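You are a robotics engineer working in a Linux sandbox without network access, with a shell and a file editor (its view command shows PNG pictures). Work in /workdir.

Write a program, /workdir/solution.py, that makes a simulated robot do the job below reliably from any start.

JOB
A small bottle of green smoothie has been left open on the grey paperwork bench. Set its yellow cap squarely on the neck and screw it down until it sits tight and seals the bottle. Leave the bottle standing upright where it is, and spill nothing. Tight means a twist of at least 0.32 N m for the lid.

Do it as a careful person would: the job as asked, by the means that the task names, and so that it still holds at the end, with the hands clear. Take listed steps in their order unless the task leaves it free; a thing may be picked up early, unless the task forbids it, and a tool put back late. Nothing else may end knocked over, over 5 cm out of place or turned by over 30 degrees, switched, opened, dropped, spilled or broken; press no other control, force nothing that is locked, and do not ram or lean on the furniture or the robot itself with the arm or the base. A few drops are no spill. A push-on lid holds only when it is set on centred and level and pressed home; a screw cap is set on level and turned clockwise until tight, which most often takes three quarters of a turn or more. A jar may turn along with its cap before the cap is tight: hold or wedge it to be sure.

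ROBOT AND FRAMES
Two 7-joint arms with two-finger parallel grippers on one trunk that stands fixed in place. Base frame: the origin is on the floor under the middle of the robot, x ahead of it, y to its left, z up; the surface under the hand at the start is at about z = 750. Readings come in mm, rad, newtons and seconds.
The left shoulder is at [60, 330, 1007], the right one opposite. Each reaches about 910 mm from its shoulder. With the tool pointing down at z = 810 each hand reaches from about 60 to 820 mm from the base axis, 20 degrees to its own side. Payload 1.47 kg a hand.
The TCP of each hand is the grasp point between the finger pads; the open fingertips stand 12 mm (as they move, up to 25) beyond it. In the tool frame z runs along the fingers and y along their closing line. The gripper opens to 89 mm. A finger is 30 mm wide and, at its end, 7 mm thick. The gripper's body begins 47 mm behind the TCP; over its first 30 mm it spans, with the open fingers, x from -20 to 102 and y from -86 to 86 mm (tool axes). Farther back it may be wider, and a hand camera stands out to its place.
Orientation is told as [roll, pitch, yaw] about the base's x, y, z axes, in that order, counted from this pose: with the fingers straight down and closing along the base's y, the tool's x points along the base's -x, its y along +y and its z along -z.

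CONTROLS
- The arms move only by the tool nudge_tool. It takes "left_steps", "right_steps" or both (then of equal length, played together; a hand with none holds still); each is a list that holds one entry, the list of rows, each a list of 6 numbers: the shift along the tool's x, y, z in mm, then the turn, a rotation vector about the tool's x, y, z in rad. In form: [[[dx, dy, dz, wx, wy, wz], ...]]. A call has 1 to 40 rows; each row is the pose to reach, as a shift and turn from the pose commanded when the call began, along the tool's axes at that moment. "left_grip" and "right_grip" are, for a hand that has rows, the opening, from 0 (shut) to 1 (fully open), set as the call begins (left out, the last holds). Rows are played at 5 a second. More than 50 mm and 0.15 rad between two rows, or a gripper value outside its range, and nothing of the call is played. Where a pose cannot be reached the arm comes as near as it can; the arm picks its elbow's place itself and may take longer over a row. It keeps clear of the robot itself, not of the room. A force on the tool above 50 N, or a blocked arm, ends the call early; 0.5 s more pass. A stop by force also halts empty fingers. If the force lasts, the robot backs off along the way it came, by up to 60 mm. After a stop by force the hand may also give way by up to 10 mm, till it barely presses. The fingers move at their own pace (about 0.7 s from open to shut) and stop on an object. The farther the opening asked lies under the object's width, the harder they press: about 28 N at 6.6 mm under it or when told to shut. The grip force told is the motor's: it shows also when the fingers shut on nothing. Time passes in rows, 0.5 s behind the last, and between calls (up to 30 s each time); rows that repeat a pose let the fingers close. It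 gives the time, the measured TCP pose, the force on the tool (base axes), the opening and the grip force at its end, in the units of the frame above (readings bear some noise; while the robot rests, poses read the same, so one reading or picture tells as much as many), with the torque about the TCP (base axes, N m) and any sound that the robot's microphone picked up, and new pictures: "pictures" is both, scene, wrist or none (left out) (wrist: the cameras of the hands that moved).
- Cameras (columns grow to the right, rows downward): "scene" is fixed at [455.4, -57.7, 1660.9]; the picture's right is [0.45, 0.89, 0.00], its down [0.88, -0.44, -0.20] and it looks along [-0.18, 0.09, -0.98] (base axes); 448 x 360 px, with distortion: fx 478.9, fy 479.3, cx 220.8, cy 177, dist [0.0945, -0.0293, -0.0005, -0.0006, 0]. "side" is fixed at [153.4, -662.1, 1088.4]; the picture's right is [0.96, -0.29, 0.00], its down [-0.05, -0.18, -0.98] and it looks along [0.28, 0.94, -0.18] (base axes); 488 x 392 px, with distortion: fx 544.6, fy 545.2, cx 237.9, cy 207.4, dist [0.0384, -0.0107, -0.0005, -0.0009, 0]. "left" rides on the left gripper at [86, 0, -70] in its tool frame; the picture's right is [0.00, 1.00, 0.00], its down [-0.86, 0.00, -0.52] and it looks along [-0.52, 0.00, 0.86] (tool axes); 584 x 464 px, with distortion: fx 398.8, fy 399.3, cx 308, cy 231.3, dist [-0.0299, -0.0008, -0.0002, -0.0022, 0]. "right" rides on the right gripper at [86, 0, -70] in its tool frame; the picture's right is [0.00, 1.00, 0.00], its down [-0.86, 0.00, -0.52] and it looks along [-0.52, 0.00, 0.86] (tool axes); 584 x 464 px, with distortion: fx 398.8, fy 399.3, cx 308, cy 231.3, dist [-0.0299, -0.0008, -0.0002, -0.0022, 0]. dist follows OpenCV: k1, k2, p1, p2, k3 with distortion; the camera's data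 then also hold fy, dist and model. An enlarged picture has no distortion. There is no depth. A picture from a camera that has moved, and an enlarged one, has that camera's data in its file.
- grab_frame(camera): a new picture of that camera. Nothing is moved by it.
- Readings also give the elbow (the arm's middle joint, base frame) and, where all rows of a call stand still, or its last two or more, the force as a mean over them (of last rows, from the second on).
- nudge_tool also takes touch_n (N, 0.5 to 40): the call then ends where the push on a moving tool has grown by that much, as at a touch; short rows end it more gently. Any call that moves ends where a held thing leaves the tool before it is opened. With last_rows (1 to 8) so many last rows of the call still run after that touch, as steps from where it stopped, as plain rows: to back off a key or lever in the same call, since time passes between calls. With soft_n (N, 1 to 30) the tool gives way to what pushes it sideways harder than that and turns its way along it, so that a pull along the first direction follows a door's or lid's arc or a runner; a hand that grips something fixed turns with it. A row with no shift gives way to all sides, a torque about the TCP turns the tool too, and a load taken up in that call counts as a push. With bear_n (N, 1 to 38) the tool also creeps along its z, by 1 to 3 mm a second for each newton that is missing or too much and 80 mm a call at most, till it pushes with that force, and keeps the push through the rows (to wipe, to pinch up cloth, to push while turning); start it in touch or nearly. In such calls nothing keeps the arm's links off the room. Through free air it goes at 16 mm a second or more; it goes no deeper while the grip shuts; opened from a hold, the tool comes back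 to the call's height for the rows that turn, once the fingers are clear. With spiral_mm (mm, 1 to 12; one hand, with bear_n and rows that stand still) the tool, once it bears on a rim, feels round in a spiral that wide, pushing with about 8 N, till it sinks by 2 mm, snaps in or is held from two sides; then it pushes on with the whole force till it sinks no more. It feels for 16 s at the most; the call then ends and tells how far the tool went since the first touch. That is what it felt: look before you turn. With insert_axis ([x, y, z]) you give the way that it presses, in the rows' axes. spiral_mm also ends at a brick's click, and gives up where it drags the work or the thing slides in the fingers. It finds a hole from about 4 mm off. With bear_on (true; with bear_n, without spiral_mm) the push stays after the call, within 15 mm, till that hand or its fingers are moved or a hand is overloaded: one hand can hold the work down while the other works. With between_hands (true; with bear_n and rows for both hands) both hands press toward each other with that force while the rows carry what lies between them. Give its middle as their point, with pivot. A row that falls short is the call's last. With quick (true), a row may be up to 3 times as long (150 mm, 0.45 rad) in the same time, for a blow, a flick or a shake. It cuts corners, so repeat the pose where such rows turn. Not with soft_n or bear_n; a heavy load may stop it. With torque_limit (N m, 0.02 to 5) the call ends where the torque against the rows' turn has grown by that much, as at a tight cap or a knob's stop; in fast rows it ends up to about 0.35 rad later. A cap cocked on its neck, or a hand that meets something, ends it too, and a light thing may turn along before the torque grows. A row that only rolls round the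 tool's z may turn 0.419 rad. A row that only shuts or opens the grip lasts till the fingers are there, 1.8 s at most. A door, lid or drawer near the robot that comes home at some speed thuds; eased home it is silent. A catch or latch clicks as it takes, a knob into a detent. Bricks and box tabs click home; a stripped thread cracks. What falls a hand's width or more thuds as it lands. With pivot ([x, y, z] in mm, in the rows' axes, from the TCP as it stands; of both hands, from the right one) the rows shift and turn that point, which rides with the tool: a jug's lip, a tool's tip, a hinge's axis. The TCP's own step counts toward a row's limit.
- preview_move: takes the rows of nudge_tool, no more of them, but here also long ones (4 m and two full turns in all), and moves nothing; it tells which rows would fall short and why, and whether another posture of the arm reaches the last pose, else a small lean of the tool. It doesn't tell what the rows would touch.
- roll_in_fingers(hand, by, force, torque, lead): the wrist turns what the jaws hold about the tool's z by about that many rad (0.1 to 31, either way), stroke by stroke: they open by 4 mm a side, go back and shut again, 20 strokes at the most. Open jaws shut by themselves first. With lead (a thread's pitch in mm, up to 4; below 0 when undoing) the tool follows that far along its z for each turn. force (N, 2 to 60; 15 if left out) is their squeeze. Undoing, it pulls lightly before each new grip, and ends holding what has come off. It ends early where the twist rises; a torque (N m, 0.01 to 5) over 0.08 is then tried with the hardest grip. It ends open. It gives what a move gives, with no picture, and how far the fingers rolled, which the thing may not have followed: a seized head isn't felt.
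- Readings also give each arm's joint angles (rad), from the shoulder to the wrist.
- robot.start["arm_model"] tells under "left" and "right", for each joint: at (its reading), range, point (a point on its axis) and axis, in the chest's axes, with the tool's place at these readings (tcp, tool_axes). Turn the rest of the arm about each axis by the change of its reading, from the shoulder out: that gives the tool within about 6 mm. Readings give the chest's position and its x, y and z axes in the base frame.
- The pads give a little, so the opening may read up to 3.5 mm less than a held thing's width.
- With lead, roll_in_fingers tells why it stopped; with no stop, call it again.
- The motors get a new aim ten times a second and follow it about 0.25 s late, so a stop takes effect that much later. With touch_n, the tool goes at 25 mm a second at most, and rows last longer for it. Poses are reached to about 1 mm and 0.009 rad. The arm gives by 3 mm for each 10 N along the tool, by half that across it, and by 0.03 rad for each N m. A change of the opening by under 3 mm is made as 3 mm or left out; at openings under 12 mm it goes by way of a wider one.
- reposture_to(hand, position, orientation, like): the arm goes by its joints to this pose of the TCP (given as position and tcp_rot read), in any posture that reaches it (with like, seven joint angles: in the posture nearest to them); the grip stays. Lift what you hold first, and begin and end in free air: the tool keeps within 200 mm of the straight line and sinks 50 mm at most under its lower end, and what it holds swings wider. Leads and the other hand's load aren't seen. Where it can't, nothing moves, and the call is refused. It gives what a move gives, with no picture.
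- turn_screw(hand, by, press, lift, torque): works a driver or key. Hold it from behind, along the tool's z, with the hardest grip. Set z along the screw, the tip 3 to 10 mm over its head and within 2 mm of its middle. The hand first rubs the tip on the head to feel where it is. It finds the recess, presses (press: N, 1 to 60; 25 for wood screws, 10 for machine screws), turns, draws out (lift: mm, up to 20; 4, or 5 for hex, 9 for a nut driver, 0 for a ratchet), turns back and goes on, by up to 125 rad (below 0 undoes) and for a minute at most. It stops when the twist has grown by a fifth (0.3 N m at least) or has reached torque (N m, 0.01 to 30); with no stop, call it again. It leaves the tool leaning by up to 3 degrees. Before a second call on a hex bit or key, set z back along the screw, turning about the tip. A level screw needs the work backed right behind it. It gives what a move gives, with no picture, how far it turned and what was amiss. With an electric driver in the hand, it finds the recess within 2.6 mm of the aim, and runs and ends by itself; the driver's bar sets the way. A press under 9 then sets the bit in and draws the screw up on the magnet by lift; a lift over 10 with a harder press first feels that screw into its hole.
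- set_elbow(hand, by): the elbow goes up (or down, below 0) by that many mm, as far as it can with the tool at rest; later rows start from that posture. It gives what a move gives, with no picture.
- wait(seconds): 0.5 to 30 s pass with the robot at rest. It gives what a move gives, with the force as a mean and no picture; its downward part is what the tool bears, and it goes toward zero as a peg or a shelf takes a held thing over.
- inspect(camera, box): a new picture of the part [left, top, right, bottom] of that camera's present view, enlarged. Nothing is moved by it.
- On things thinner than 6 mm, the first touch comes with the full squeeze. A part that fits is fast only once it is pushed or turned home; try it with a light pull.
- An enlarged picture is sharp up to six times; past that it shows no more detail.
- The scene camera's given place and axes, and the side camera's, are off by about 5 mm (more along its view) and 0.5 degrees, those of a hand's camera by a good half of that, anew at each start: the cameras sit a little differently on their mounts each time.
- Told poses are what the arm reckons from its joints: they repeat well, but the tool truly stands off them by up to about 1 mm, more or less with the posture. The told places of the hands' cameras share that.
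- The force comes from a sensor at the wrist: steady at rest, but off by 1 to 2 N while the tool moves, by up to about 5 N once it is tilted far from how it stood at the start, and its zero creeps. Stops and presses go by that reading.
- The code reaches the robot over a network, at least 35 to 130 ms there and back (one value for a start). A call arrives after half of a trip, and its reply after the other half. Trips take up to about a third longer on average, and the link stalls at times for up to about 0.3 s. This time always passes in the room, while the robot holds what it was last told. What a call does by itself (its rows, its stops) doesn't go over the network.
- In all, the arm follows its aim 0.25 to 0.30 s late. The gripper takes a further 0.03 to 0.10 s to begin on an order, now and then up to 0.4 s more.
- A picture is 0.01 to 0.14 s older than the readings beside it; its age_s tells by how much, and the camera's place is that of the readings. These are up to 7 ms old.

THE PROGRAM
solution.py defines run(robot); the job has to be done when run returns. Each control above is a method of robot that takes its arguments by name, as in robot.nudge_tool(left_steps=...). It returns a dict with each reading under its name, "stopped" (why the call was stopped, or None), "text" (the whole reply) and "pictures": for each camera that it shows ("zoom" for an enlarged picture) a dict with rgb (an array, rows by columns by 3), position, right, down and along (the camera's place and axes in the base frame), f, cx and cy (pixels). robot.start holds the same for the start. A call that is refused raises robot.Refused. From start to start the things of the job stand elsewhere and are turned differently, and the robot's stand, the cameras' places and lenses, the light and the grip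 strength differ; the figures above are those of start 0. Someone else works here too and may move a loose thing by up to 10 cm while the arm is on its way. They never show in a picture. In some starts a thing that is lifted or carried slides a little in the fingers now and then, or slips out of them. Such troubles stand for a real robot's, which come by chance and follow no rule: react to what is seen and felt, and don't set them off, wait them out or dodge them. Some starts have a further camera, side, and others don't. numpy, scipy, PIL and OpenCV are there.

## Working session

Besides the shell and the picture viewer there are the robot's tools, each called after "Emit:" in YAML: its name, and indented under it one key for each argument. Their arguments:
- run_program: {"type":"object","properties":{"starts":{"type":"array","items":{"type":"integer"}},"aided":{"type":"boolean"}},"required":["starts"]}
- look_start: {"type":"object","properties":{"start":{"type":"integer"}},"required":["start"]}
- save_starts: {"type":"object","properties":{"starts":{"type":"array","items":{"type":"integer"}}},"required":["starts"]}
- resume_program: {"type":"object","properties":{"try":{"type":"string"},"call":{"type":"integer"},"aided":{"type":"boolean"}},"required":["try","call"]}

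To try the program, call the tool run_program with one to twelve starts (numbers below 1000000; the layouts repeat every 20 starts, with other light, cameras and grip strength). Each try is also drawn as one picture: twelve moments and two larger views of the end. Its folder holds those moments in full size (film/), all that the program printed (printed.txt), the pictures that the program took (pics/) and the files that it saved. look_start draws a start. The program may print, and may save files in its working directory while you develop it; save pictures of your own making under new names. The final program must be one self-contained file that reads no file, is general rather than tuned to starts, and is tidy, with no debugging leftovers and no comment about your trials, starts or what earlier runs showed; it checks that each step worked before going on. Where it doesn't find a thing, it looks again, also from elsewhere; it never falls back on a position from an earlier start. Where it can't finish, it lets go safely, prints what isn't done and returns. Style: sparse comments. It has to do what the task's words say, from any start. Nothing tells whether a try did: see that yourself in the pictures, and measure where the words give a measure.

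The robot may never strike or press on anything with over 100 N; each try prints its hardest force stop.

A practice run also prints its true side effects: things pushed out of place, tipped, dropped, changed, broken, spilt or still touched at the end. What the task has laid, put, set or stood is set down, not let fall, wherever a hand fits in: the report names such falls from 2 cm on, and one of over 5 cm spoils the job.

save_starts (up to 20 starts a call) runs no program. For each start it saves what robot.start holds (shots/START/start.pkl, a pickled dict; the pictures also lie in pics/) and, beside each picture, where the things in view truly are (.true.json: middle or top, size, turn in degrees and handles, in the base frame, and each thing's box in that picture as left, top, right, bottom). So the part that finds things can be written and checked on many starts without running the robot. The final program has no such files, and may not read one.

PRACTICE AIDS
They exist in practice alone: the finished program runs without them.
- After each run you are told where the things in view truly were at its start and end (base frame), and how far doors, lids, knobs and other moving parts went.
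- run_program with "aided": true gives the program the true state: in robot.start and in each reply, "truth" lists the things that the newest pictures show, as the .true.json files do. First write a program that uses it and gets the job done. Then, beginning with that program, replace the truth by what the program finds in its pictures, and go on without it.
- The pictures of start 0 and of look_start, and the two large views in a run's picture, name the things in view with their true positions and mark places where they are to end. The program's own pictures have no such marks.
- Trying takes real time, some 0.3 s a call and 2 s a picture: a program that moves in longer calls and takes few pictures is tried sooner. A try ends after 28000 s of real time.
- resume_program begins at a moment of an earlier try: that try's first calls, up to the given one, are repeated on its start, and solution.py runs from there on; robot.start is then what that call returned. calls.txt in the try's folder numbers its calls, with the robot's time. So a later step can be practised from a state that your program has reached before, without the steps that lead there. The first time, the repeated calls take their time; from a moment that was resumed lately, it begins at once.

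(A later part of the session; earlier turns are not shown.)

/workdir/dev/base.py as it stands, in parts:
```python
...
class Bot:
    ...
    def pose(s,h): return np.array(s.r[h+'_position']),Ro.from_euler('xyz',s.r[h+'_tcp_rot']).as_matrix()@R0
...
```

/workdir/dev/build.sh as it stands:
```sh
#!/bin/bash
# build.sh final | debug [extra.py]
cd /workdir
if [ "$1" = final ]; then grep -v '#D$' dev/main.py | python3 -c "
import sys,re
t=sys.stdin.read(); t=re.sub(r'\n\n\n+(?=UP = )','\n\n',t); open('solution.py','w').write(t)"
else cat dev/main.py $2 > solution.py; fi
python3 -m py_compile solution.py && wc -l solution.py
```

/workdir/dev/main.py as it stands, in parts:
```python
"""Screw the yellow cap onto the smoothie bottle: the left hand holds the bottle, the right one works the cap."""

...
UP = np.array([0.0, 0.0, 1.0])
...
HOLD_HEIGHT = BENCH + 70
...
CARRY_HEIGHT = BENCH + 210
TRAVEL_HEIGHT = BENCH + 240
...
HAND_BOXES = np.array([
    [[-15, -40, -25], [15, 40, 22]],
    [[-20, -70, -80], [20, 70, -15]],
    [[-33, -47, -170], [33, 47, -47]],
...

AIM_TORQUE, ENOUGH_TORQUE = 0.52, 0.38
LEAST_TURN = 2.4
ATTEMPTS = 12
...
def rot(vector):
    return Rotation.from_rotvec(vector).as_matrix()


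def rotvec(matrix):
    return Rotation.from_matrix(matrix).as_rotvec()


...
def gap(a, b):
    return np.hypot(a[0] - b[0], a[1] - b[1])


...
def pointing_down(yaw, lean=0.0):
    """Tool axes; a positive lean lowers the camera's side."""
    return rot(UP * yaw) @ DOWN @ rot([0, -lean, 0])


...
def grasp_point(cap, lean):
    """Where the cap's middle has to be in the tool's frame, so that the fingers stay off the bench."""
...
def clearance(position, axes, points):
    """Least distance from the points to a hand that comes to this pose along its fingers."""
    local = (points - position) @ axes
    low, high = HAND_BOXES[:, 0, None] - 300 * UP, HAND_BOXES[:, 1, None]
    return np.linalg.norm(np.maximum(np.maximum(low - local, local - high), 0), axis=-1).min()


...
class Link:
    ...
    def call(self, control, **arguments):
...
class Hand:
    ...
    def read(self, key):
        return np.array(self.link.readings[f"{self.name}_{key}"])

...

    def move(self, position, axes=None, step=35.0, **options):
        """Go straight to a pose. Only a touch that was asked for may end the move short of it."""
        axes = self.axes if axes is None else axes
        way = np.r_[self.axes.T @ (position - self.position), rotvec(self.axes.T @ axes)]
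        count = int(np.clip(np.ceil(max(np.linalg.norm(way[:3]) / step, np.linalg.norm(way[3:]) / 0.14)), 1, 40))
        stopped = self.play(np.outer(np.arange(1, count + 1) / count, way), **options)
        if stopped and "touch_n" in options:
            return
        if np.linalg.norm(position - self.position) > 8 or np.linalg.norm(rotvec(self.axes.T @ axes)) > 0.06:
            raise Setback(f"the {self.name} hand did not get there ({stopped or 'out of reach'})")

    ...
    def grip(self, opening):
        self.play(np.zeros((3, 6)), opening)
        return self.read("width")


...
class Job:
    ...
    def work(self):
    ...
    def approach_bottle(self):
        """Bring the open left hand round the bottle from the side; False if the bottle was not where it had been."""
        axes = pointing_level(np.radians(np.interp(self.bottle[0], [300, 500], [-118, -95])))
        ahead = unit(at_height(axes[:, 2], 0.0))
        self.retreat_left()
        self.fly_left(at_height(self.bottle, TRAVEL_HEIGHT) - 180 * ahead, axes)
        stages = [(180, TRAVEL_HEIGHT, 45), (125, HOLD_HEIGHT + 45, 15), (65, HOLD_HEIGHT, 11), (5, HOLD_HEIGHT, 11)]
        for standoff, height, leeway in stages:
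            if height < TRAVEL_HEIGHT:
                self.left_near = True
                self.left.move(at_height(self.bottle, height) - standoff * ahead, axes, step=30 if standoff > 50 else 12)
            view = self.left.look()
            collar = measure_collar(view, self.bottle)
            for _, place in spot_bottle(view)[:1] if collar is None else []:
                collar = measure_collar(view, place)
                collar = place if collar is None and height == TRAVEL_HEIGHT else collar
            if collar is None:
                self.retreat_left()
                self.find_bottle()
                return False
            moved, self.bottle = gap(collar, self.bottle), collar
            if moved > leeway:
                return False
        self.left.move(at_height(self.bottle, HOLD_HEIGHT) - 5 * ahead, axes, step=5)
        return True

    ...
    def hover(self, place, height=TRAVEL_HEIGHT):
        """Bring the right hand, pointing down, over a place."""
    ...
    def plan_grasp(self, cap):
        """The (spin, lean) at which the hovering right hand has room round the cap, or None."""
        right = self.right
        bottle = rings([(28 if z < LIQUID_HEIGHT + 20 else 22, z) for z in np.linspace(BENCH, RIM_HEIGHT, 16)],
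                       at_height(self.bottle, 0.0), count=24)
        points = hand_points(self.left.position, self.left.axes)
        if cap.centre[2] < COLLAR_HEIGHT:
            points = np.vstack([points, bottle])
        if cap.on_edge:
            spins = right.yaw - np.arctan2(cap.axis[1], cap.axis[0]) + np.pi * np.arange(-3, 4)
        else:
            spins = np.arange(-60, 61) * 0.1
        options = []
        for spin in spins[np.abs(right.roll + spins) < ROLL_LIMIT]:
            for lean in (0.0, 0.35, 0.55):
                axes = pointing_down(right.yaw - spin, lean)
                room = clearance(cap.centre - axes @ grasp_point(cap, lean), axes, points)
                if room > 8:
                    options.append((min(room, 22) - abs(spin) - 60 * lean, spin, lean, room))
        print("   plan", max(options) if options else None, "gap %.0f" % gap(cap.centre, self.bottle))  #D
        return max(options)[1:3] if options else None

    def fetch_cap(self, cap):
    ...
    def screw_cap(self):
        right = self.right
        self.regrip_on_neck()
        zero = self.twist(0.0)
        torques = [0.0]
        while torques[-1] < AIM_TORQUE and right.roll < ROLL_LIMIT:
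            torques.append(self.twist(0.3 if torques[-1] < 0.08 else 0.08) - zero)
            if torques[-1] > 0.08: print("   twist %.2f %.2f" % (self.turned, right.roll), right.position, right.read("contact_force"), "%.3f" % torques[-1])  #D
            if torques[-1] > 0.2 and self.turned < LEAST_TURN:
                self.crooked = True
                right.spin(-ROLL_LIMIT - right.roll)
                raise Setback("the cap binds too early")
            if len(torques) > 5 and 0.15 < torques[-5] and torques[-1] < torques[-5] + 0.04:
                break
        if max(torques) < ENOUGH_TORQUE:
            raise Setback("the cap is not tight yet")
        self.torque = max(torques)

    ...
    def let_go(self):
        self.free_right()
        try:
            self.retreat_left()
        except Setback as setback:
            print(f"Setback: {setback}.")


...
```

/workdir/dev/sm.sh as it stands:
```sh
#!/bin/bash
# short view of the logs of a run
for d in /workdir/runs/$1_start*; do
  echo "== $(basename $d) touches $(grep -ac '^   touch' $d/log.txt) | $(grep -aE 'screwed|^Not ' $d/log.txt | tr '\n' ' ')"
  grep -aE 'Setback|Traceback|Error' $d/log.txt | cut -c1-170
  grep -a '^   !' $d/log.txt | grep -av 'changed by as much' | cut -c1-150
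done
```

```bash
cd /workdir; python3 - <<'EOF'
p='dev/main.py'
t=open(p).read()
def rep(a,b,n=1):
    global t
    assert t.count(a)==n,(a,t.count(a))
    t=t.replace(a,b)
rep('''AIM_TORQUE, ENOUGH_TORQUE = 0.52, 0.38
''','''FREE_TORQUE, ENOUGH_TORQUE, AIM_TORQUE = 0.2, 0.38, 0.52
''')
rep('''0.3 if torques[-1] < 0.08 else 0.08) - zero)
            if torques[-1] > 0.08: print(''','''0.3 if torques[-1] < FREE_TORQUE else 0.08) - zero)
            if torques[-1] > 0.12: print(''')
rep('''if torques[-1] > 0.2 and self.turned < LEAST_TURN:''','''if torques[-1] > 1.5 * FREE_TORQUE and self.turned < LEAST_TURN:''')
rep('''if len(torques) > 5 and 0.15 < torques[-5] and''','''if len(torques) > 5 and FREE_TORQUE < torques[-5] and''')
rep('''        stages = [(180, TRAVEL_HEIGHT, 45), (125, HOLD_HEIGHT + 45, 15), (65, HOLD_HEIGHT, 11), (5, HOLD_HEIGHT, 11)]
''','''        stages = [(180, TRAVEL_HEIGHT, 45), (160, HOLD_HEIGHT + 45, 20), (110, HOLD_HEIGHT + 20, 15),
                  (65, HOLD_HEIGHT, 11), (5, HOLD_HEIGHT, 11)]
''')
open(p,'w').write(t)
import json,glob
d={}
for i in range(20):
    for f in glob.glob(f'shots/{i}/pics/*.true.json'):
        j=json.load(open(f))
        items=j if isinstance(j,list) else j.get('things',j)
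        for it in items:
            if 'smoothie' in it['name']: d[i]=[round(x) for x in it['middle'][:2]]
print(d); print(items[0])
open('dev/layouts.py','w').write('\n\nLAYOUTS = %r\n'%d+'''

def layout(robot):
    b = [t for t in robot.start["truth"] if "smoothie" in t["name"]][0]["middle"]
    return min(LAYOUTS, key=lambda i: gap(LAYOUTS[i], b))


def truth(job):
    r = job.link.call("grab_frame", camera="scene")
    print("TRUTH", [(t["name"], t.get("middle")) for t in r["truth"] if t["name"] in ("lid", "smoothie bottle")], job.link.calls)
''')
EOF
cat > dev/x3.py <<'EOF'


def run(robot):
    """Let the cap fall at some point of the carry."""
    import sys; sys.stdout = open("log.txt", "w", buffering=1)
    n = layout(robot); j = Job(robot); r = j.right
    share = {0: 0.0, 2: 0.5, 3: 0.65, 4: 0.8, 5: 0.92, 6: 1.0, 7: 0.3, 8: 0.75, 9: 0.85, 10: 0.97}.get(n, 0.7)
    seat = j.seat_cap
    def falling():
        j.seat_cap = seat
        j.hover(r.position, CARRY_HEIGHT)
        j.hover(r.position + share * (j.bottle - r.position), CARRY_HEIGHT)
        r.grip(46); r.grip(0); j.link.call("wait", seconds=2)
        print("DROPPED", n, share, r.position); truth(j)
        seat()
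    j.seat_cap = falling
    try: print("RESULT", j.work(), j.torque)
    except Hopeless as e: print("RESULT hopeless", e); j.let_go()
EOF
cat dev/layouts.py dev/x3.py > /tmp/x.py; dev/build.sh debug /tmp/x.py; sed -i 's/screwed|^Not /screwed|^Not |^RESULT/; s/Setback|Traceback|Error/Setback|Traceback|Error|DROPPED|TRUTH|plan /' dev/sm.sh
```

```text
933 solution.pyTraceback (most recent call last):
  File "<stdin>", line 27, in <module>
KeyError: 'middle'
cat: dev/layouts.py: No such file or directory
```

Emit:
run_program:
  starts: [0,2,3,4,5,6]
  aided: true

```text
start 0: the program crashed; ended at 0 s after 0 calls; force stops 0; side effects: none; picture: runs/015_start0/film.png
truly, at the start (base frame, mm): smoothie bottle middle [485.0, 32.0, 824.0], turned -87.0 degrees; lid middle [440.0, -60.0, 757.0], turned 180.0 degrees; set of invoices middle [625.0, -280.0, 756.0], turned -90.0 degrees; set of invoices middle [625.0, -280.0, 752.0], turned -92.0 degrees; set of order forms middle [625.0, -110.0, 752.0], turned -88.0 degrees
truly, at the end (base frame, mm): smoothie bottle middle [485.0, 32.0, 824.0], turned -87.0 degrees; lid middle [440.0, -60.0, 757.0], turned 180.0 degrees; set of invoices middle [625.0, -280.0, 756.0], turned -90.0 degrees; set of invoices middle [625.0, -280.0, 752.0], turned -92.0 degrees; set of order forms middle [625.0, -110.0, 752.0], turned -88.0 degrees
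Traceback (most recent call last):
  File "solution.py", line 921, in run
    n = layout(robot); j = Job(robot); r = j.right
        ^^^^^^
NameError: name 'layout' is not defined

start 2: the program crashed; ended at 0 s after 0 calls; force stops 0; side effects: none; picture: runs/015_start2/film.png
truly, at the start (base frame, mm): smoothie bottle middle [418.0, 9.0, 824.0], turned -5.0 degrees; lid middle [440.0, -110.0, 757.0], turned 180.0 degrees; set of order forms middle [625.0, -160.0, 752.0], turned -88.0 degrees; set of invoices middle [625.0, -330.0, 756.0], turned -90.0 degrees; set of invoices middle [625.0, -330.0, 752.0], turned -92.0 degrees; training certificate middle [625.0, 180.0, 750.0], its own corners [[524.0, 259.0, 751.0], [517.0, 111.0, 750.0], [726.0, 101.0, 750.0], [734.0, 248.0, 750.0]], 100% lying open
truly, at the end (base frame, mm): smoothie bottle middle [418.0, 9.0, 824.0], turned -5.0 degrees; lid middle [440.0, -110.0, 757.0], turned 180.0 degrees; set of order forms middle [625.0, -160.0, 752.0], turned -88.0 degrees; set of invoices middle [625.0, -330.0, 756.0], turned -90.0 degrees; set of invoices middle [625.0, -330.0, 752.0], turned -92.0 degrees; training certificate middle [625.0, 180.0, 750.0], its own corners [[524.0, 259.0, 751.0], [517.0, 111.0, 750.0], [726.0, 101.0, 750.0], [734.0, 248.0, 750.0]], 100% lying open
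Traceback (most recent call last):
  File "solution.py", line 921, in run
    n = layout(robot); j = Job(robot); r = j.right
        ^^^^^^
NameError: name 'layout' is not defined

start 3: the program crashed; ended at 0 s after 0 calls; force stops 0; side effects: none; picture: runs/015_start3/film.png
truly, at the start (base frame, mm): smoothie bottle middle [435.0, 79.0, 824.0], turned -53.0 degrees; lid middle [440.0, -60.0, 757.0], turned 180.0 degrees; set of order forms middle [625.0, -110.0, 752.0], turned -88.0 degrees; set of invoices middle [625.0, -280.0, 756.0], turned -90.0 degrees; set of invoices middle [625.0, -280.0, 752.0], turned -92.0 degrees; set of contract pages middle [625.0, 60.0, 752.0], turned -92.0 degrees; printing calculator power switch middle [759.0, -87.0, 787.0], turned to -12.0 degrees (shut -12.0, open 12.0); training certificate middle [625.0, 230.0, 750.0], its own corners [[524.0, 309.0, 751.0], [517.0, 161.0, 750.0], [726.0, 151.0, 750.0], [734.0, 298.0, 750.0]], 100% lying open; printing calculator total key middle [755.0, 10.0, 785.0], slid to -0.0 (shut 0.0, open 2.0); printing calculator plus key middle [780.0, -40.0, 785.0], slid to -0.0 (shut 0.0, open 2.0)
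truly, at the end (base frame, mm): smoothie bottle middle [435.0, 79.0, 824.0], turned -53.0 degrees; lid middle [440.0, -60.0, 757.0], turned 180.0 degrees; set of order forms middle [625.0, -110.0, 752.0], turned -88.0 degrees; set of invoices middle [625.0, -280.0, 756.0], turned -90.0 degrees; set of invoices middle [625.0, -280.0, 752.0], turned -92.0 degrees; set of contract pages middle [625.0, 60.0, 752.0], turned -92.0 degrees; printing calculator power switch middle [759.0, -87.0, 787.0], turned to -12.0 degrees (shut -12.0, open 12.0); training certificate middle [625.0, 230.0, 750.0], its own corners [[524.0, 309.0, 751.0], [517.0, 161.0, 750.0], [726.0, 151.0, 750.0], [734.0, 298.0, 750.0]], 100% lying open; printing calculator total key middle [755.0, 10.0, 785.0], slid to -0.0 (shut 0.0, open 2.0); printing calculator plus key middle [780.0, -40.0, 785.0], slid to -0.0 (shut 0.0, open 2.0)
truly, parts that move: printing calculator power switch turns from -12 (shut) to 12 (open) degrees: -12 at the start, -12 to -12 on the way, -12 at the end; printing calculator total key slides from 0 (shut) to 2 (open) mm: -0 at the start, -0 to -0 on the way, -0 at the end; printing calculator plus key slides from 0 (shut) to 2 (open) mm: -0 at the start, -0 to -0 on the way, -0 at the end
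Traceback (most recent call last):
  File "solution.py", line 921, in run
    n = layout(robot); j = Job(robot); r = j.right
        ^^^^^^
NameError: name 'layout' is not defined

start 4: the program crashed; ended at 0 s after 0 calls; force stops 0; side effects: none; picture: runs/015_start4/film.png
truly, at the start (base frame, mm): smoothie bottle middle [449.0, 66.0, 824.0], turned -79.0 degrees; lid middle [440.0, -110.0, 757.0], turned 180.0 degrees; training certificate middle [625.0, 180.0, 750.0], its own corners [[524.0, 259.0, 751.0], [517.0, 111.0, 750.0], [726.0, 101.0, 750.0], [734.0, 248.0, 750.0]], 100% lying open; training certificate middle [625.0, 345.0, 750.0], its own corners [[519.0, 416.0, 750.0], [522.0, 268.0, 750.0], [732.0, 273.0, 750.0], [728.0, 421.0, 751.0]], 100% lying open; set of contract pages middle [625.0, 10.0, 752.0], turned -92.0 degrees
truly, at the end (base frame, mm): smoothie bottle middle [449.0, 66.0, 824.0], turned -79.0 degrees; lid middle [440.0, -110.0, 757.0], turned 180.0 degrees; training certificate middle [625.0, 180.0, 750.0], its own corners [[524.0, 259.0, 751.0], [517.0, 111.0, 750.0], [726.0, 101.0, 750.0], [734.0, 248.0, 750.0]], 100% lying open; training certificate middle [625.0, 345.0, 750.0], its own corners [[519.0, 416.0, 750.0], [522.0, 268.0, 750.0], [732.0, 273.0, 750.0], [728.0, 421.0, 751.0]], 100% lying open; set of contract pages middle [625.0, 10.0, 752.0], turned -92.0 degrees
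Traceback (most recent call last):
  File "solution.py", line 921, in run
    n = layout(robot); j = Job(robot); r = j.right
        ^^^^^^
NameError: name 'layout' is not defined

start 5: the program crashed; ended at 0 s after 0 calls; force stops 0; side effects: none; picture: runs/015_start5/film.png
truly, at the start (base frame, mm): smoothie bottle middle [493.0, -16.0, 824.0], turned 124.0 degrees; lid middle [490.0, -110.0, 757.0], turned 180.0 degrees
truly, at the end (base frame, mm): smoothie bottle middle [493.0, -16.0, 824.0], turned 124.0 degrees; lid middle [490.0, -110.0, 757.0], turned 180.0 degrees
Traceback (most recent call last):
  File "solution.py", line 921, in run
    n = layout(robot); j = Job(robot); r = j.right
        ^^^^^^
NameError: name 'layout' is not defined

start 6: the program crashed; ended at 0 s after 0 calls; force stops 0; side effects: none; picture: runs/015_start6/film.png
truly, at the start (base frame, mm): smoothie bottle middle [392.0, -26.0, 824.0], turned -45.0 degrees; lid middle [440.0, -110.0, 757.0], turned 180.0 degrees
truly, at the end (base frame, mm): smoothie bottle middle [392.0, -26.0, 824.0], turned -45.0 degrees; lid middle [440.0, -110.0, 757.0], turned 180.0 degrees
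Traceback (most recent call last):
  File "solution.py", line 921, in run
    n = layout(robot); j = Job(robot); r = j.right
        ^^^^^^
NameError: name 'layout' is not defined
```

```bash
cd /workdir; python3 - <<'EOF'
import json
j=json.load(open('shots/0/pics/000_scene.true.json')); print(str(j)[:700])
EOF
grep -n 'FREE_TORQUE\|160, HOLD' dev/main.py | head
```

```text
{'time_s': 0.0, 'things': [{'name': 'smoothie bottle', 'centre': [485.0, 32.0, 824.0], 'size': [56.0, 56.0, 148.0], 'yaw': -87.0, 'tilt': 0, 'foot_top_z': [750.0, 898.0], 'box': [257, 253, 295, 288]}, {'name': 'lid', 'centre': [440.0, -60.0, 757.0], 'size': [41.0, 41.0, 15.0], 'yaw': 180.0, 'tilt': 0, 'foot_top_z': [750.0, 765.0], 'box': [206, 260, 228, 283]}, {'name': 'set of invoices', 'centre': [625.0, -280.0, 756.0], 'size': [149.0, 211.0, 4.0], 'yaw': -90.0, 'tilt': 0, 'foot_top_z': [754.0, 758.0], 'box': [144, 351, 168, 361]}, {'name': 'set of invoices', 'centre': [625.0, -280.0, 752.0], 'size': [149.0, 211.0, 4.0], 'yaw': -92.0, 'tilt': 0, 'foot_top_z': [750.0, 754.0], 'box': [163, 35
45:FREE_TORQUE, ENOUGH_TORQUE, AIM_TORQUE = 0.2, 0.38, 0.52
560:        stages = [(180, TRAVEL_HEIGHT, 45), (160, HOLD_HEIGHT + 45, 20), (110, HOLD_HEIGHT + 20, 15),
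873:            torques.append(self.twist(0.3 if torques[-1] < FREE_TORQUE else 0.08) - zero)
875:            if torques[-1] > 1.5 * FREE_TORQUE and self.turned < LEAST_TURN:
879:            if len(torques) > 5 and FREE_TORQUE < torques[-5] and torques[-1] < torques[-5] + 0.04:
```

```bash
cd /workdir; python3 - <<'EOF'
import json,glob
d={}
for i in range(20):
    for f in glob.glob(f'shots/{i}/pics/*.true.json'):
        for it in json.load(open(f))['things']:
            if 'smoothie' in it['name']: d[i]=[round(x) for x in it['centre'][:2]]
print(d)
open('dev/layouts.py','w').write('\n\nLAYOUTS = %r\n'%d+'''

def things(reply):
    t = reply["truth"]
    return t["things"] if isinstance(t, dict) else t


def layout(robot):
    b = [t for t in things(robot.start) if "smoothie" in t["name"]][0]["centre"]
    return min(LAYOUTS, key=lambda i: gap(LAYOUTS[i], b))


def truth(job):
    found = {}
    for camera in ("scene", "left", "right"):
        r = job.link.call("grab_frame", camera=camera)
        found.update({t["name"][:6]: (t["centre"], t.get("tilt")) for t in things(r) if t["name"] in ("lid", "smoothie bottle")})
    print("TRUTH", found, job.link.calls)
''')
EOF
cat dev/layouts.py dev/x3.py > /tmp/x.py; dev/build.sh debug /tmp/x.py
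```

```text
{0: [485, 32], 1: [442, 24], 2: [418, 9], 3: [435, 79], 4: [449, 66], 5: [493, -16], 6: [392, -26], 7: [377, 83], 8: [443, 46], 9: [491, 79], 10: [353, 42], 11: [384, 162], 12: [491, 32], 13: [299, 86], 14: [381, 17], 15: [381, 35], 16: [386, 184], 17: [459, 131], 18: [497, 119], 19: [341, 61]}
954 solution.py
```

Emit:
run_program:
  starts: [0,2,3,4,5,6]
  aided: true

```text
start 0: the program ran to its end; ended at 126 s after 113 calls; force stops 0; side effects: none; picture: runs/016_start0/film.png
truly, at the start (base frame, mm): smoothie bottle middle [485.0, 32.0, 824.0], turned -87.0 degrees; lid middle [440.0, -60.0, 757.0], turned 180.0 degrees; set of invoices middle [625.0, -280.0, 756.0], turned -90.0 degrees; set of invoices middle [625.0, -280.0, 752.0], turned -92.0 degrees; set of order forms middle [625.0, -110.0, 752.0], turned -88.0 degrees
truly, at the end (base frame, mm): smoothie bottle middle [486.0, 31.0, 824.0], turned -85.0 degrees; lid middle [486.0, 31.0, 894.0], turned -93.0 degrees; training certificate middle [625.0, 230.0, 750.0], its own corners [[524.0, 309.0, 751.0], [517.0, 161.0, 750.0], [726.0, 151.0, 750.0], [734.0, 298.0, 750.0]], 100% lying open; set of contract pages middle [625.0, 60.0, 752.0], turned -92.0 degrees; set of order forms middle [625.0, -110.0, 752.0], turned -88.0 degrees; printing calculator zero key middle [755.0, 35.0, 785.0], slid to -0.0 (shut 0.0, open 2.0); printing calculator total key middle [755.0, 10.0, 785.0], slid to -0.0 (shut 0.0, open 2.0); printing calculator one key middle [780.0, 35.0, 785.0], slid to -0.0 (shut 0.0, open 2.0); label printer print key middle [833.0, 147.0, 838.0], slid to -0.0 (shut 0.0, open 2.0); training certificate middle [625.0, 395.0, 750.0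], its own corners [[519.0, 466.0, 750.0], [522.0, 318.0, 750.0], [732.0, 323.0, 750.0], [728.0, 471.0, 751.0]], 100% lying open; set of invoices middle [625.0, -280.0, 756.0], turned -90.0 degrees; set of invoices middle [625.0, -280.0, 752.0], turned -92.0 degrees; printing calculator two key middle [780.0, 10.0, 785.0], slid to -0.0 (shut 0.0, open 2.0); printing calculator power switch middle [759.0, -87.0, 787.0], turned to -12.0 degrees (shut -12.0, open 12.0); printing calculator three key middle [780.0, -15.0, 785.0], slid to -0.0 (shut 0.0, open 2.0); printing calculator four key middle [805.0, 35.0, 785.0], slid to -0.0 (shut 0.0, open 2.0)
truly, parts that move: printing calculator zero key slides from 0 (shut) to 2 (open) mm: -0 at the start, -0 to -0 on the way, -0 at the end; label printer print key slides from 0 (shut) to 2 (open) mm: -0 at the start, -0 to -0 on the way, -0 at the end; printing calculator total key slides from 0 (shut) to 2 (open) mm: -0 at the start, -0 to -0 on the way, -0 at the end; printing calculator one key slides from 0 (shut) to 2 (open) mm: -0 at the start, -0 to -0 on the way, -0 at the end; printing calculator two key slides from 0 (shut) to 2 (open) mm: -0 at the start, -0 to -0 on the way, -0 at the end; printing calculator four key slides from 0 (shut) to 2 (open) mm: -0 at the start, -0 to -0 on the way, -0 at the end; printing calculator three key slides from 0 (shut) to 2 (open) mm: -0 at the start, -0 to -0 on the way, -0 at the end; printing calculator five key slides from 0 (shut) to 2 (open) mm: -0 at the start, -0 to -0 on the way, -0 at the end

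start 2: the program ran to its end; ended at 205 s after 174 calls; force stops 0; side effects: none; picture: runs/016_start2/film.png
truly, at the start (base frame, mm): smoothie bottle middle [418.0, 9.0, 824.0], turned -5.0 degrees; lid middle [440.0, -110.0, 757.0], turned 180.0 degrees; set of order forms middle [625.0, -160.0, 752.0], turned -88.0 degrees; set of invoices middle [625.0, -330.0, 756.0], turned -90.0 degrees; set of invoices middle [625.0, -330.0, 752.0], turned -92.0 degrees; training certificate middle [625.0, 180.0, 750.0], its own corners [[524.0, 259.0, 751.0], [517.0, 111.0, 750.0], [726.0, 101.0, 750.0], [734.0, 248.0, 750.0]], 100% lying open
truly, at the end (base frame, mm): smoothie bottle middle [424.0, 6.0, 824.0], turned 1.0 degrees; lid middle [424.0, 6.0, 894.0], turned -94.0 degrees; training certificate middle [625.0, 180.0, 750.0], its own corners [[524.0, 259.0, 751.0], [517.0, 111.0, 750.0], [726.0, 101.0, 750.0], [734.0, 248.0, 750.0]], 100% lying open; set of contract pages middle [625.0, 10.0, 752.0], turned -92.0 degrees; set of order forms middle [625.0, -160.0, 752.0], turned -88.0 degrees; training certificate middle [625.0, 345.0, 750.0], its own corners [[519.0, 416.0, 750.0], [522.0, 268.0, 750.0], [732.0, 273.0, 750.0], [728.0, 421.0, 751.0]], 100% lying open; printing calculator zero key middle [755.0, -15.0, 785.0], slid to -0.0 (shut 0.0, open 2.0); printing calculator total key middle [755.0, -40.0, 785.0], slid to -0.0 (shut 0.0, open 2.0); printing calculator one key middle [780.0, -15.0, 785.0], slid to -0.0 (shut 0.0, open 2.0); label printer print key middle [833.0, 97.0, 838.0], slid to -0.0 (shut 0.0, open 2.0); set of invoices middle [625.0, -330.0, 756.0], turned -90.0 degrees; set of invoices middle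 [625.0, -330.0, 752.0], turned -92.0 degrees
truly, parts that move: printing calculator zero key slides from 0 (shut) to 2 (open) mm: -0 at the start, -0 to -0 on the way, -0 at the end; label printer print key slides from 0 (shut) to 2 (open) mm: -0 at the start, -0 to -0 on the way, -0 at the end; printing calculator total key slides from 0 (shut) to 2 (open) mm: -0 at the start, -0 to -0 on the way, -0 at the end; printing calculator one key slides from 0 (shut) to 2 (open) mm: -0 at the start, -0 to -0 on the way, -0 at the end; printing calculator two key slides from 0 (shut) to 2 (open) mm: -0 at the start, -0 to -0 on the way, -0 at the end; printing calculator four key slides from 0 (shut) to 2 (open) mm: -0 at the start, -0 to -0 on the way, -0 at the end; printing calculator three key slides from 0 (shut) to 2 (open) mm: -0 at the start, -0 to -0 on the way, -0 at the end; printing calculator five key slides from 0 (shut) to 2 (open) mm: -0 at the start, -0 to -0 on the way, -0 at the end

start 3: the program ran to its end; ended at 59 s after 56 calls; force stops 0; side effects: none; picture: runs/016_start3/film.png
truly, at the start (base frame, mm): smoothie bottle middle [435.0, 79.0, 824.0], turned -53.0 degrees; lid middle [440.0, -60.0, 757.0], turned 180.0 degrees; set of order forms middle [625.0, -110.0, 752.0], turned -88.0 degrees; set of invoices middle [625.0, -280.0, 756.0], turned -90.0 degrees; set of invoices middle [625.0, -280.0, 752.0], turned -92.0 degrees; set of contract pages middle [625.0, 60.0, 752.0], turned -92.0 degrees; printing calculator power switch middle [759.0, -87.0, 787.0], turned to -12.0 degrees (shut -12.0, open 12.0); training certificate middle [625.0, 230.0, 750.0], its own corners [[524.0, 309.0, 751.0], [517.0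, 161.0, 750.0], [726.0, 151.0, 750.0], [734.0, 298.0, 750.0]], 100% lying open; printing calculator total key middle [755.0, 10.0, 785.0], slid to -0.0 (shut 0.0, open 2.0); printing calculator plus key middle [780.0, -40.0, 785.0], slid to -0.0 (shut 0.0, open 2.0)
truly, at the end (base frame, mm): smoothie bottle middle [433.0, 79.0, 824.0], turned -55.0 degrees; lid middle [435.0, 31.0, 757.0], turned -178.0 degrees; set of contract pages middle [625.0, 60.0, 752.0], turned -92.0 degrees; pencil middle [622.0, 540.0, 753.0], turned -179.0 degrees; set of order forms middle [625.0, -110.0, 752.0], turned -88.0 degrees; pencil middle [622.0, 570.0, 753.0], turned 178.0 degrees; pencil middle [622.0, 600.0, 753.0], turned -176.0 degrees; training certificate middle [625.0, 395.0, 750.0], its own corners [[519.0, 466.0, 750.0], [522.0, 318.0, 750.0], [732.0, 323.0, 750.0], [728.0, 471.0, 751.0]], 100% lying open; training certificate middle [625.0, 230.0, 750.0], its own corners [[524.0, 309.0, 751.0], [517.0, 161.0, 750.0], [726.0, 151.0, 750.0], [734.0, 298.0, 750.0]], 100% lying open; stock card middle [620.0, 670.0, 750.0], turned 179.0 degrees; printing calculator zero key middle [755.0, 35.0, 785.0], slid to -0.0 (shut 0.0, open 2.0); printing calculator total key middle [755.0, 10.0, 785.0], slid to -0.0 (shut 0.0, open 2.0); printing calculator power switch middle [759.0, -87.0, 787.0], turned to -12.0 degrees (shut -12.0, open 12.0); printing calculator one key middle [780.0, 35.0, 785.0], slid to -0.0 (shut 0.0, open 2.0); printing calculator two key middle [780.0, 10.0, 785.0], slid to -0.0 (shut 0.0, open 2.0); printing calculator three key middle [780.0, -15.0, 785.0], slid to -0.0 (shut 0.0, open 2.0)
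truly, parts that move: printing calculator power switch turns from -12 (shut) to 12 (open) degrees: -12 at the start, -12 to -12 on the way, -12 at the end; printing calculator total key slides from 0 (shut) to 2 (open) mm: -0 at the start, -0 to -0 on the way, -0 at the end; printing calculator plus key slides from 0 (shut) to 2 (open) mm: -0 at the start, -0 to -0 on the way, -0 at the end; label printer print key slides from 0 (shut) to 2 (open) mm: -0 at the start, -0 to -0 on the way, -0 at the end; printing calculator zero key slides from 0 (shut) to 2 (open) mm: -0 at the start, -0 to -0 on the way, -0 at the end; printing calculator one key slides from 0 (shut) to 2 (open) mm: -0 at the start, -0 to -0 on the way, -0 at the end; printing calculator two key slides from 0 (shut) to 2 (open) mm: -0 at the start, -0 to -0 on the way, -0 at the end; printing calculator four key slides from 0 (shut) to 2 (open) mm: -0 at the start, -0 to -0 on the way, -0 at the end

start 4: the program ran to its end; ended at 177 s after 149 calls; force stops 0; side effects: none; picture: runs/016_start4/film.png
truly, at the start (base frame, mm): smoothie bottle middle [449.0, 66.0, 824.0], turned -79.0 degrees; lid middle [440.0, -110.0, 757.0], turned 180.0 degrees; training certificate middle [625.0, 180.0, 750.0], its own corners [[524.0, 259.0, 751.0], [517.0, 111.0, 750.0], [726.0, 101.0, 750.0], [734.0, 248.0, 750.0]], 100% lying open; training certificate middle [625.0, 345.0, 750.0], its own corners [[519.0, 416.0, 750.0], [522.0, 268.0, 750.0], [732.0, 273.0, 750.0], [728.0, 421.0, 751.0]], 100% lying open; set of contract pages middle [625.0, 10.0, 752.0], turned -92.0 degrees
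truly, at the end (base frame, mm): smoothie bottle middle [450.0, 67.0, 824.0], turned -86.0 degrees; lid middle [450.0, 67.0, 894.0], turned 82.0 degrees; training certificate middle [625.0, 180.0, 750.0], its own corners [[524.0, 259.0, 751.0], [517.0, 111.0, 750.0], [726.0, 101.0, 750.0], [734.0, 248.0, 750.0]], 100% lying open; set of contract pages middle [625.0, 10.0, 752.0], turned -92.0 degrees; training certificate middle [625.0, 345.0, 750.0], its own corners [[519.0, 416.0, 750.0], [522.0, 268.0, 750.0], [732.0, 273.0, 750.0], [728.0, 421.0, 751.0]], 100% lying open; set of order forms middle [625.0, -160.0, 752.0], turned -88.0 degrees; printing calculator total key middle [755.0, -40.0, 785.0], slid to -0.0 (shut 0.0, open 2.0); printing calculator zero key middle [755.0, -15.0, 785.0], slid to -0.0 (shut 0.0, open 2.0); label printer print key middle [833.0, 97.0, 838.0], slid to -0.0 (shut 0.0, open 2.0); printing calculator one key middle [780.0, -15.0, 785.0], slid to -0.0 (shut 0.0, open 2.0); pencil middle [622.0, 490.0, 753.0], turned -179.0 degrees; set of invoices middle [625.0, -330.0, 756.0], turned -90.0 degrees; set of invoices middle [625.0, -330.0, 752.0], turned -92.0 degrees; pencil middle [622.0, 520.0, 753.0], turned 178.0 degrees
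truly, parts that move: label printer print key slides from 0 (shut) to 2 (open) mm: -0 at the start, -0 to -0 on the way, -0 at the end; printing calculator zero key slides from 0 (shut) to 2 (open) mm: -0 at the start, -0 to -0 on the way, -0 at the end; printing calculator total key slides from 0 (shut) to 2 (open) mm: -0 at the start, -0 to -0 on the way, -0 at the end; printing calculator one key slides from 0 (shut) to 2 (open) mm: -0 at the start, -0 to -0 on the way, -0 at the end; printing calculator two key slides from 0 (shut) to 2 (open) mm: -0 at the start, -0 to -0 on the way, -0 at the end; printing calculator four key slides from 0 (shut) to 2 (open) mm: -0 at the start, -0 to -0 on the way, -0 at the end; printing calculator three key slides from 0 (shut) to 2 (open) mm: -0 at the start, -0 to -0 on the way, -0 at the end; printing calculator five key slides from 0 (shut) to 2 (open) mm: -0 at the start, -0 to -0 on the way, -0 at the end

start 5: the program ran to its end; ended at 219 s after 179 calls; force stops 0; side effects: none; picture: runs/016_start5/film.png
truly, at the start (base frame, mm): smoothie bottle middle [493.0, -16.0, 824.0], turned 124.0 degrees; lid middle [490.0, -110.0, 757.0], turned 180.0 degrees
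truly, at the end (base frame, mm): smoothie bottle middle [494.0, -17.0, 824.0], turned 125.0 degrees; lid middle [494.0, -17.0, 894.0], turned 31.0 degrees; set of contract pages middle [675.0, 10.0, 752.0], turned -92.0 degrees; training certificate middle [675.0, 180.0, 750.0], its own corners [[574.0, 259.0, 751.0], [567.0, 111.0, 750.0], [776.0, 101.0, 750.0], [784.0, 248.0, 750.0]], 100% lying open; set of order forms middle [675.0, -160.0, 752.0], turned -88.0 degrees; printing calculator zero key middle [805.0, -15.0, 785.0], slid to -0.0 (shut 0.0, open 2.0); training certificate middle [675.0, 345.0, 750.0], its own corners [[569.0, 416.0, 750.0], [572.0, 268.0, 750.0], [782.0, 273.0, 750.0], [778.0, 421.0, 751.0]], 100% lying open; set of invoices middle [675.0, -330.0, 756.0], turned -90.0 degrees; set of invoices middle [675.0, -330.0, 752.0], turned -92.0 degrees; printing calculator one key middle [830.0, -15.0, 785.0], slid to -0.0 (shut 0.0, open 2.0); printing calculator power switch middle [809.0, -137.0, 787.0], turned to -12.0 degrees (shut -12.0, open 12.0); printing calculator two key middle [830.0, -40.0, 785.0], slid to -0.0 (shut 0.0, open 2.0); printing calculator four key middle [855.0, -15.0, 785.0], slid to -0.0 (shut 0.0, open 2.0); printing calculator five key middle [855.0, -40.0, 785.0], slid to -0.0 (shut 0.0, open 2.0); printing calculator six key middle [855.0, -65.0, 785.0], slid to -0.0 (shut 0.0, open 2.0); printing calculator eight key middle [880.0, -40.0, 785.0], slid to -0.0 (shut 0.0, open 2.0)
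truly, parts that move: printing calculator zero key slides from 0 (shut) to 2 (open) mm: -0 at the start, -0 to -0 on the way, -0 at the end; label printer print key slides from 0 (shut) to 2 (open) mm: -0 at the start, -0 to -0 on the way, -0 at the end; printing calculator total key slides from 0 (shut) to 2 (open) mm: -0 at the start, -0 to -0 on the way, -0 at the end; printing calculator one key slides from 0 (shut) to 2 (open) mm: -0 at the start, -0 to -0 on the way, -0 at the end; printing calculator two key slides from 0 (shut) to 2 (open) mm: -0 at the start, -0 to -0 on the way, -0 at the end; printing calculator four key slides from 0 (shut) to 2 (open) mm: -0 at the start, -0 to -0 on the way, -0 at the end; printing calculator three key slides from 0 (shut) to 2 (open) mm: -0 at the start, -0 to -0 on the way, -0 at the end; printing calculator five key slides from 0 (shut) to 2 (open) mm: -0 at the start, -0 to -0 on the way, -0 at the end

start 6: the program ran to its end; ended at 92 s after 80 calls; force stops 0; side effects: none; picture: runs/016_start6/film.png
truly, at the start (base frame, mm): smoothie bottle middle [392.0, -26.0, 824.0], turned -45.0 degrees; lid middle [440.0, -110.0, 757.0], turned 180.0 degrees
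truly, at the end (base frame, mm): smoothie bottle middle [394.0, -28.0, 824.0], turned -43.0 degrees; lid middle [394.0, -28.0, 894.0], turned -82.0 degrees; set of contract pages middle [625.0, 10.0, 752.0], turned -92.0 degrees; training certificate middle [625.0, 180.0, 750.0], its own corners [[524.0, 259.0, 751.0], [517.0, 111.0, 750.0], [726.0, 101.0, 750.0], [734.0, 248.0, 750.0]], 100% lying open; set of order forms middle [625.0, -160.0, 752.0], turned -88.0 degrees; training certificate middle [625.0, 345.0, 750.0], its own corners [[519.0, 416.0, 750.0], [522.0, 268.0, 750.0], [732.0, 273.0, 750.0], [728.0, 421.0, 751.0]], 100% lying open; set of invoices middle [625.0, -330.0, 756.0], turned -90.0 degrees; set of invoices middle [625.0, -330.0, 752.0], turned -92.0 degrees; label printer print key middle [833.0, 97.0, 838.0], slid to -0.0 (shut 0.0, open 2.0)
truly, parts that move: printing calculator zero key slides from 0 (shut) to 2 (open) mm: -0 at the start, -0 to -0 on the way, -0 at the end; printing calculator total key slides from 0 (shut) to 2 (open) mm: -0 at the start, -0 to -0 on the way, -0 at the end; label printer print key slides from 0 (shut) to 2 (open) mm: -0 at the start, -0 to -0 on the way, -0 at the end; printing calculator one key slides from 0 (shut) to 2 (open) mm: -0 at the start, -0 to -0 on the way, -0 at the end; printing calculator two key slides from 0 (shut) to 2 (open) mm: -0 at the start, -0 to -0 on the way, -0 at the end; printing calculator four key slides from 0 (shut) to 2 (open) mm: -0 at the start, -0 to -0 on the way, -0 at the end; printing calculator three key slides from 0 (shut) to 2 (open) mm: -0 at the start, -0 to -0 on the way, -0 at the end; printing calculator five key slides from 0 (shut) to 2 (open) mm: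 -0 at the start, -0 to -0 on the way, -0 at the end
```

```bash
cd /workdir; sed -i 's/np.float64//g' runs/016*/log.txt; sed -i 's/| cut -c1-170/| sed "s,np.float64,,g" | cut -c1-150/' dev/sm.sh; dev/sm.sh 016; grep -av '^   !' runs/016_start3/log.txt | sed -n '/DROPPED/,$p' | cut -c1-140
```

```text
== 016_start0 touches 7 | RESULT True 0.5599999999999999 
   plan ((22.0), (0.0), 0.0, (41.736898189596076)) gap 104
DROPPED 0 0.0 [439.2 -59.9 960.6]
TRUTH {'smooth': ([486.0, 31.0, 824.0], 0), 'lid': ([469.0, -64.0, 757.0], 0)} 42
Setback: the cap slipped out of the fingers.
   plan ((22.0), (0.0), 0.0, (35.88081244109101)) gap 98
   ! 37 nudge_tool None ['heard: thud']
== 016_start2 touches 1 | RESULT True 0.5599999999999999 
   plan ((22.0), (0.0), 0.0, (44.91694196082519)) gap 120
DROPPED 2 0.5 [430.2 -50.6 959.9]
TRUTH {'smooth': ([421.0, 8.0, 824.0], 0), 'lid': ([428.0, -51.0, 757.0], 180)} 42
Setback: the cap slipped out of the fingers.
   plan ((-9.051102271004648), (-0.4), 0.35, (12.348897728995352)) gap 59
   plan ((-9.048191011988754), (-0.4), 0.35, (12.351808988011246)) gap 59
   plan ((22.0), (0.0), 0.0, (102.7633024759722)) gap 248
   ! 37 nudge_tool None ['heard: thud']
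== 016_start3 touches 0 | RESULT hopeless there is no room for the hand round the cap 
   plan ((22.0), (0.0), 0.0, (77.42797322588527)) gap 140
DROPPED 3 0.65 [435.1  30.  959.6]
TRUTH {'smooth': ([433.0, 79.0, 824.0], 0), 'lid': ([435.0, 31.0, 757.0], 0)} 42
Setback: the cap slipped out of the fingers.
   plan None gap 48
   plan None gap 48
   ! 37 nudge_tool None ['heard: thud']
== 016_start4 touches 1 | RESULT True 0.55 
   plan ((22.0), (0.0), 0.0, (111.94901953304881)) gap 176
DROPPED 4 0.8 [446.9  29.7 959.8]
TRUTH {'smooth': ([449.0, 65.0, 824.0], 0), 'lid': ([440.0, 11.0, 757.0], 0)} 42
Setback: the cap slipped out of the fingers.
   plan ((-11.234456193260222), (0.30000000000000004), 0.35, (10.065543806739779)) gap 55
   plan ((-11.2344714894004), (0.30000000000000004), 0.35, (10.0655285105996)) gap 55
   plan ((22.0), (0.0), 0.0, (107.27044987942654)) gap 250
   ! 37 nudge_tool None ['heard: thud']
== 016_start5 touches 4 | RESULT True 0.58 
   plan ((22.0), (0.0), 0.0, (32.37558533634795)) gap 94
DROPPED 5 0.92 [493.5 -25.3 960.2]
TRUTH {'smooth': ([494.0, -17.0, 824.0], 0), 'lid': ([421.0, 5.0, 757.0], 180)} 42
Setback: the cap slipped out of the fingers.
   plan None gap 76
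   plan ((10.506336226687566), (-4.5), 0.0, (15.006336226687566)) gap 76
   plan ((22.0), (0.0), 0.0, (115.18676815451104)) gap 258
   ! 37 nudge_tool None ['heard: thud']
== 016_start6 touches 0 | RESULT True 0.57 
   plan ((22.0), (0.0), 0.0, (24.135273167615445)) gap 95
DROPPED 6 1.0 [393.4 -27.5 960.5]
TRUTH {'smooth': ([394.0, -27.0, 824.0], 0), 'lid': ([394.0, -27.0, 897.0], 0)} 42
Setback: the cap slipped out of the fingers.
DROPPED 3 0.65 [435.1  30.  959.6]
TRUTH {'smooth': ([433.0, 79.0, 824.0], 0), 'lid': ([435.0, 31.0, 757.0], 0)} 42
Setback: the cap slipped out of the fingers.
      collar [432.3   79.41 880.26] 1.00 guess [432.73  79.81 875.5 ] score 0.92
      loose [435.65  29.87 758.42] [ 0. -0.  1.] 1.00 1
   plan None gap 48
   plan None gap 48
RESULT hopeless there is no room for the hand round the cap
```

```bash
cd /workdir; python3 - <<'EOF'
p='dev/main.py'
t=open(p).read()
def rep(a,b,n=1):
    global t
    assert t.count(a)==n,(a,t.count(a))
    t=t.replace(a,b)
rep('''    [[-15, -40, -25], [15, 40, 22]],
''','''    [[-15, -40, -25], [15, -20, 22]],
    [[-15, 20, -25], [15, 40, 22]],
''')
rep("if room > 8:","if room > 5:")
open(p,'w').write(t)
EOF
cat > dev/x4.py <<'EOF'


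def run(robot):
    j = Job(robot); r = j.right
    for target, axes in (([450, 0, 800], pointing_down(0.3)), ([600, 150, 777], pointing_down(np.pi, 0.55)), ([550, 50, 777], pointing_down(np.pi, 0.35)), ([490, 170, 777], pointing_down(-np.pi/2, 0.55))):
        way = np.r_[r.axes.T @ (np.array(target) - r.position), rotvec(r.axes.T @ axes)]
        rep = robot.preview_move(right_steps=[[way.tolist()]])
        print({k: v for k, v in rep.items() if k != "truth"})
EOF
dev/build.sh debug dev/x4.py
```

```text
924 solution.py
```

Emit:
run_program:
  starts: [5]
  aided: true

```text
start 5: the program ran to its end; ended at 1 s after 4 calls; force stops 0; side effects: none; picture: runs/017_start5/film.png
truly, at the start (base frame, mm): smoothie bottle middle [493.0, -16.0, 824.0], turned 124.0 degrees; lid middle [490.0, -110.0, 757.0], turned 180.0 degrees
truly, at the end (base frame, mm): smoothie bottle middle [493.0, -16.0, 824.0], turned 124.0 degrees; lid middle [490.0, -110.0, 757.0], turned 180.0 degrees
{'stopped': None, 'text': 'every row is in reach', 'every row is in reach': '', 'pictures': {}}
{'stopped': None, 'text': 'right hand would fall short: row 1 (row 1: the arm is stretched; short by 175.0 mm and 0.942 rad; no clear posture reaches the last pose from here)', 'right hand would fall short': 'row 1 (row 1: the arm is stretched; short by 175.0 mm and 0.942 rad; no clear posture reaches the last pose from here)', 'pictures': {}}
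{'stopped': None, 'text': 'every row is in reach', 'every row is in reach': '', 'pictures': {}}
{'stopped': None, 'text': 'right hand would fall short: row 1 (row 1: the arm would meet the other arm; short by 345.0 mm and 1.03 rad; no clear posture reaches the last pose from here; it does with the tool turned by [0.524, 0.0, 0.0] rad about the base axes)', 'right hand would fall short': 'row 1 (row 1: the arm would meet the other arm; short by 345.0 mm and 1.03 rad; no clear posture reaches the last pose from here; it does with the tool turned by [0.524, 0.0, 0.0] rad about the base axes)', 'pictures': {}}
```

```bash
cd /workdir; python3 - <<'EOF'
p='dev/main.py'
t=open(p).read()
def rep(a,b,n=1):
    global t
    assert t.count(a)==n,(a,t.count(a))
    t=t.replace(a,b)
rep('''    def move(self, position, axes=None, step=35.0, **options):
        """Go straight to a pose. Only a touch that was asked for may end the move short of it."""
        axes = self.axes if axes is None else axes
        way = np.r_[self.axes.T @ (position - self.position), rotvec(self.axes.T @ axes)]
''','''    def way_to(self, position, axes):
        return np.r_[self.axes.T @ (position - self.position), rotvec(self.axes.T @ axes)]

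    def reaches(self, position, axes, spin):
        """Whether the hand, after that spin of its wrist, can go to this pose."""
        rows = np.vstack([np.outer([0.5, 1], [0, 0, 0, 0, 0, spin]), self.way_to(position, axes)])
        return "fall short" not in self.link.call("preview_move", **{f"{self.name}_steps": [rows.tolist()]})["text"]

    def move(self, position, axes=None, step=35.0, **options):
        """Go straight to a pose. Only a touch that was asked for may end the move short of it."""
        axes = self.axes if axes is None else axes
        way = self.way_to(position, axes)
''')
rep('''                room = clearance(cap.centre - axes @ grasp_point(cap, lean), axes, points)
                if room > 5:
                    options.append((min(room, 22) - abs(spin) - 60 * lean, spin, lean, room))
        print("   plan", max(options) if options else None, "gap %.0f" % gap(cap.centre, self.bottle))  #D
        return max(options)[1:3] if options else None
''','''                position = cap.centre - axes @ grasp_point(cap, lean)
                room = clearance(position, axes, points)
                if room > 5:
                    options.append((abs(spin) + 60 * lean - min(room, 22), spin, lean, position, axes))
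        for cost, spin, lean, position, axes in sorted(options, key=lambda option: option[0])[:60]:
            if right.reaches(position, axes, spin):
                print("   plan spin %.1f lean %.2f room %.0f gap %.0f" % (spin, lean, abs(spin) + 60 * lean - cost, gap(cap.centre, self.bottle)))  #D
                return spin, lean
        print("   plan None of", len(options), "gap %.0f" % gap(cap.centre, self.bottle))  #D
        return None
''')
rep("        for cost, spin, lean, position, axes in sorted(","        for cost, spin, lean, position, axes in sorted(")
open(p,'w').write(t)
EOF
cat > dev/x3.py <<'EOF'


def run(robot):
    """Let the cap fall beside the bottle."""
    import sys; sys.stdout = open("log.txt", "w", buffering=1)
    n = layout(robot); j = Job(robot); r = j.right
    angle, radius = {3: (-90, 49), 12: (-10, 50), 5: (40, 45), 13: (180, 50), 18: (-45, 49), 16: (90, 55), 11: (-135, 25), 1: (-90, 14)}.get(n, (-90, 30))
    seat = j.seat_cap
    def falling():
        j.seat_cap = seat
        j.hover(r.position, CARRY_HEIGHT)
        j.hover(j.bottle + radius * rot(UP * np.radians(angle))[:, 0], CARRY_HEIGHT)
        r.grip(46); r.grip(0); j.link.call("wait", seconds=2)
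        print("DROPPED", n, angle, radius, r.position); truth(j)
        seat()
    j.seat_cap = falling
    try: print("RESULT", j.work(), j.torque)
    except Hopeless as e: print("RESULT hopeless", e); j.let_go()
EOF
cat dev/layouts.py dev/x3.py > /tmp/x.py; dev/build.sh debug /tmp/x.py
```

```text
968 solution.py
```

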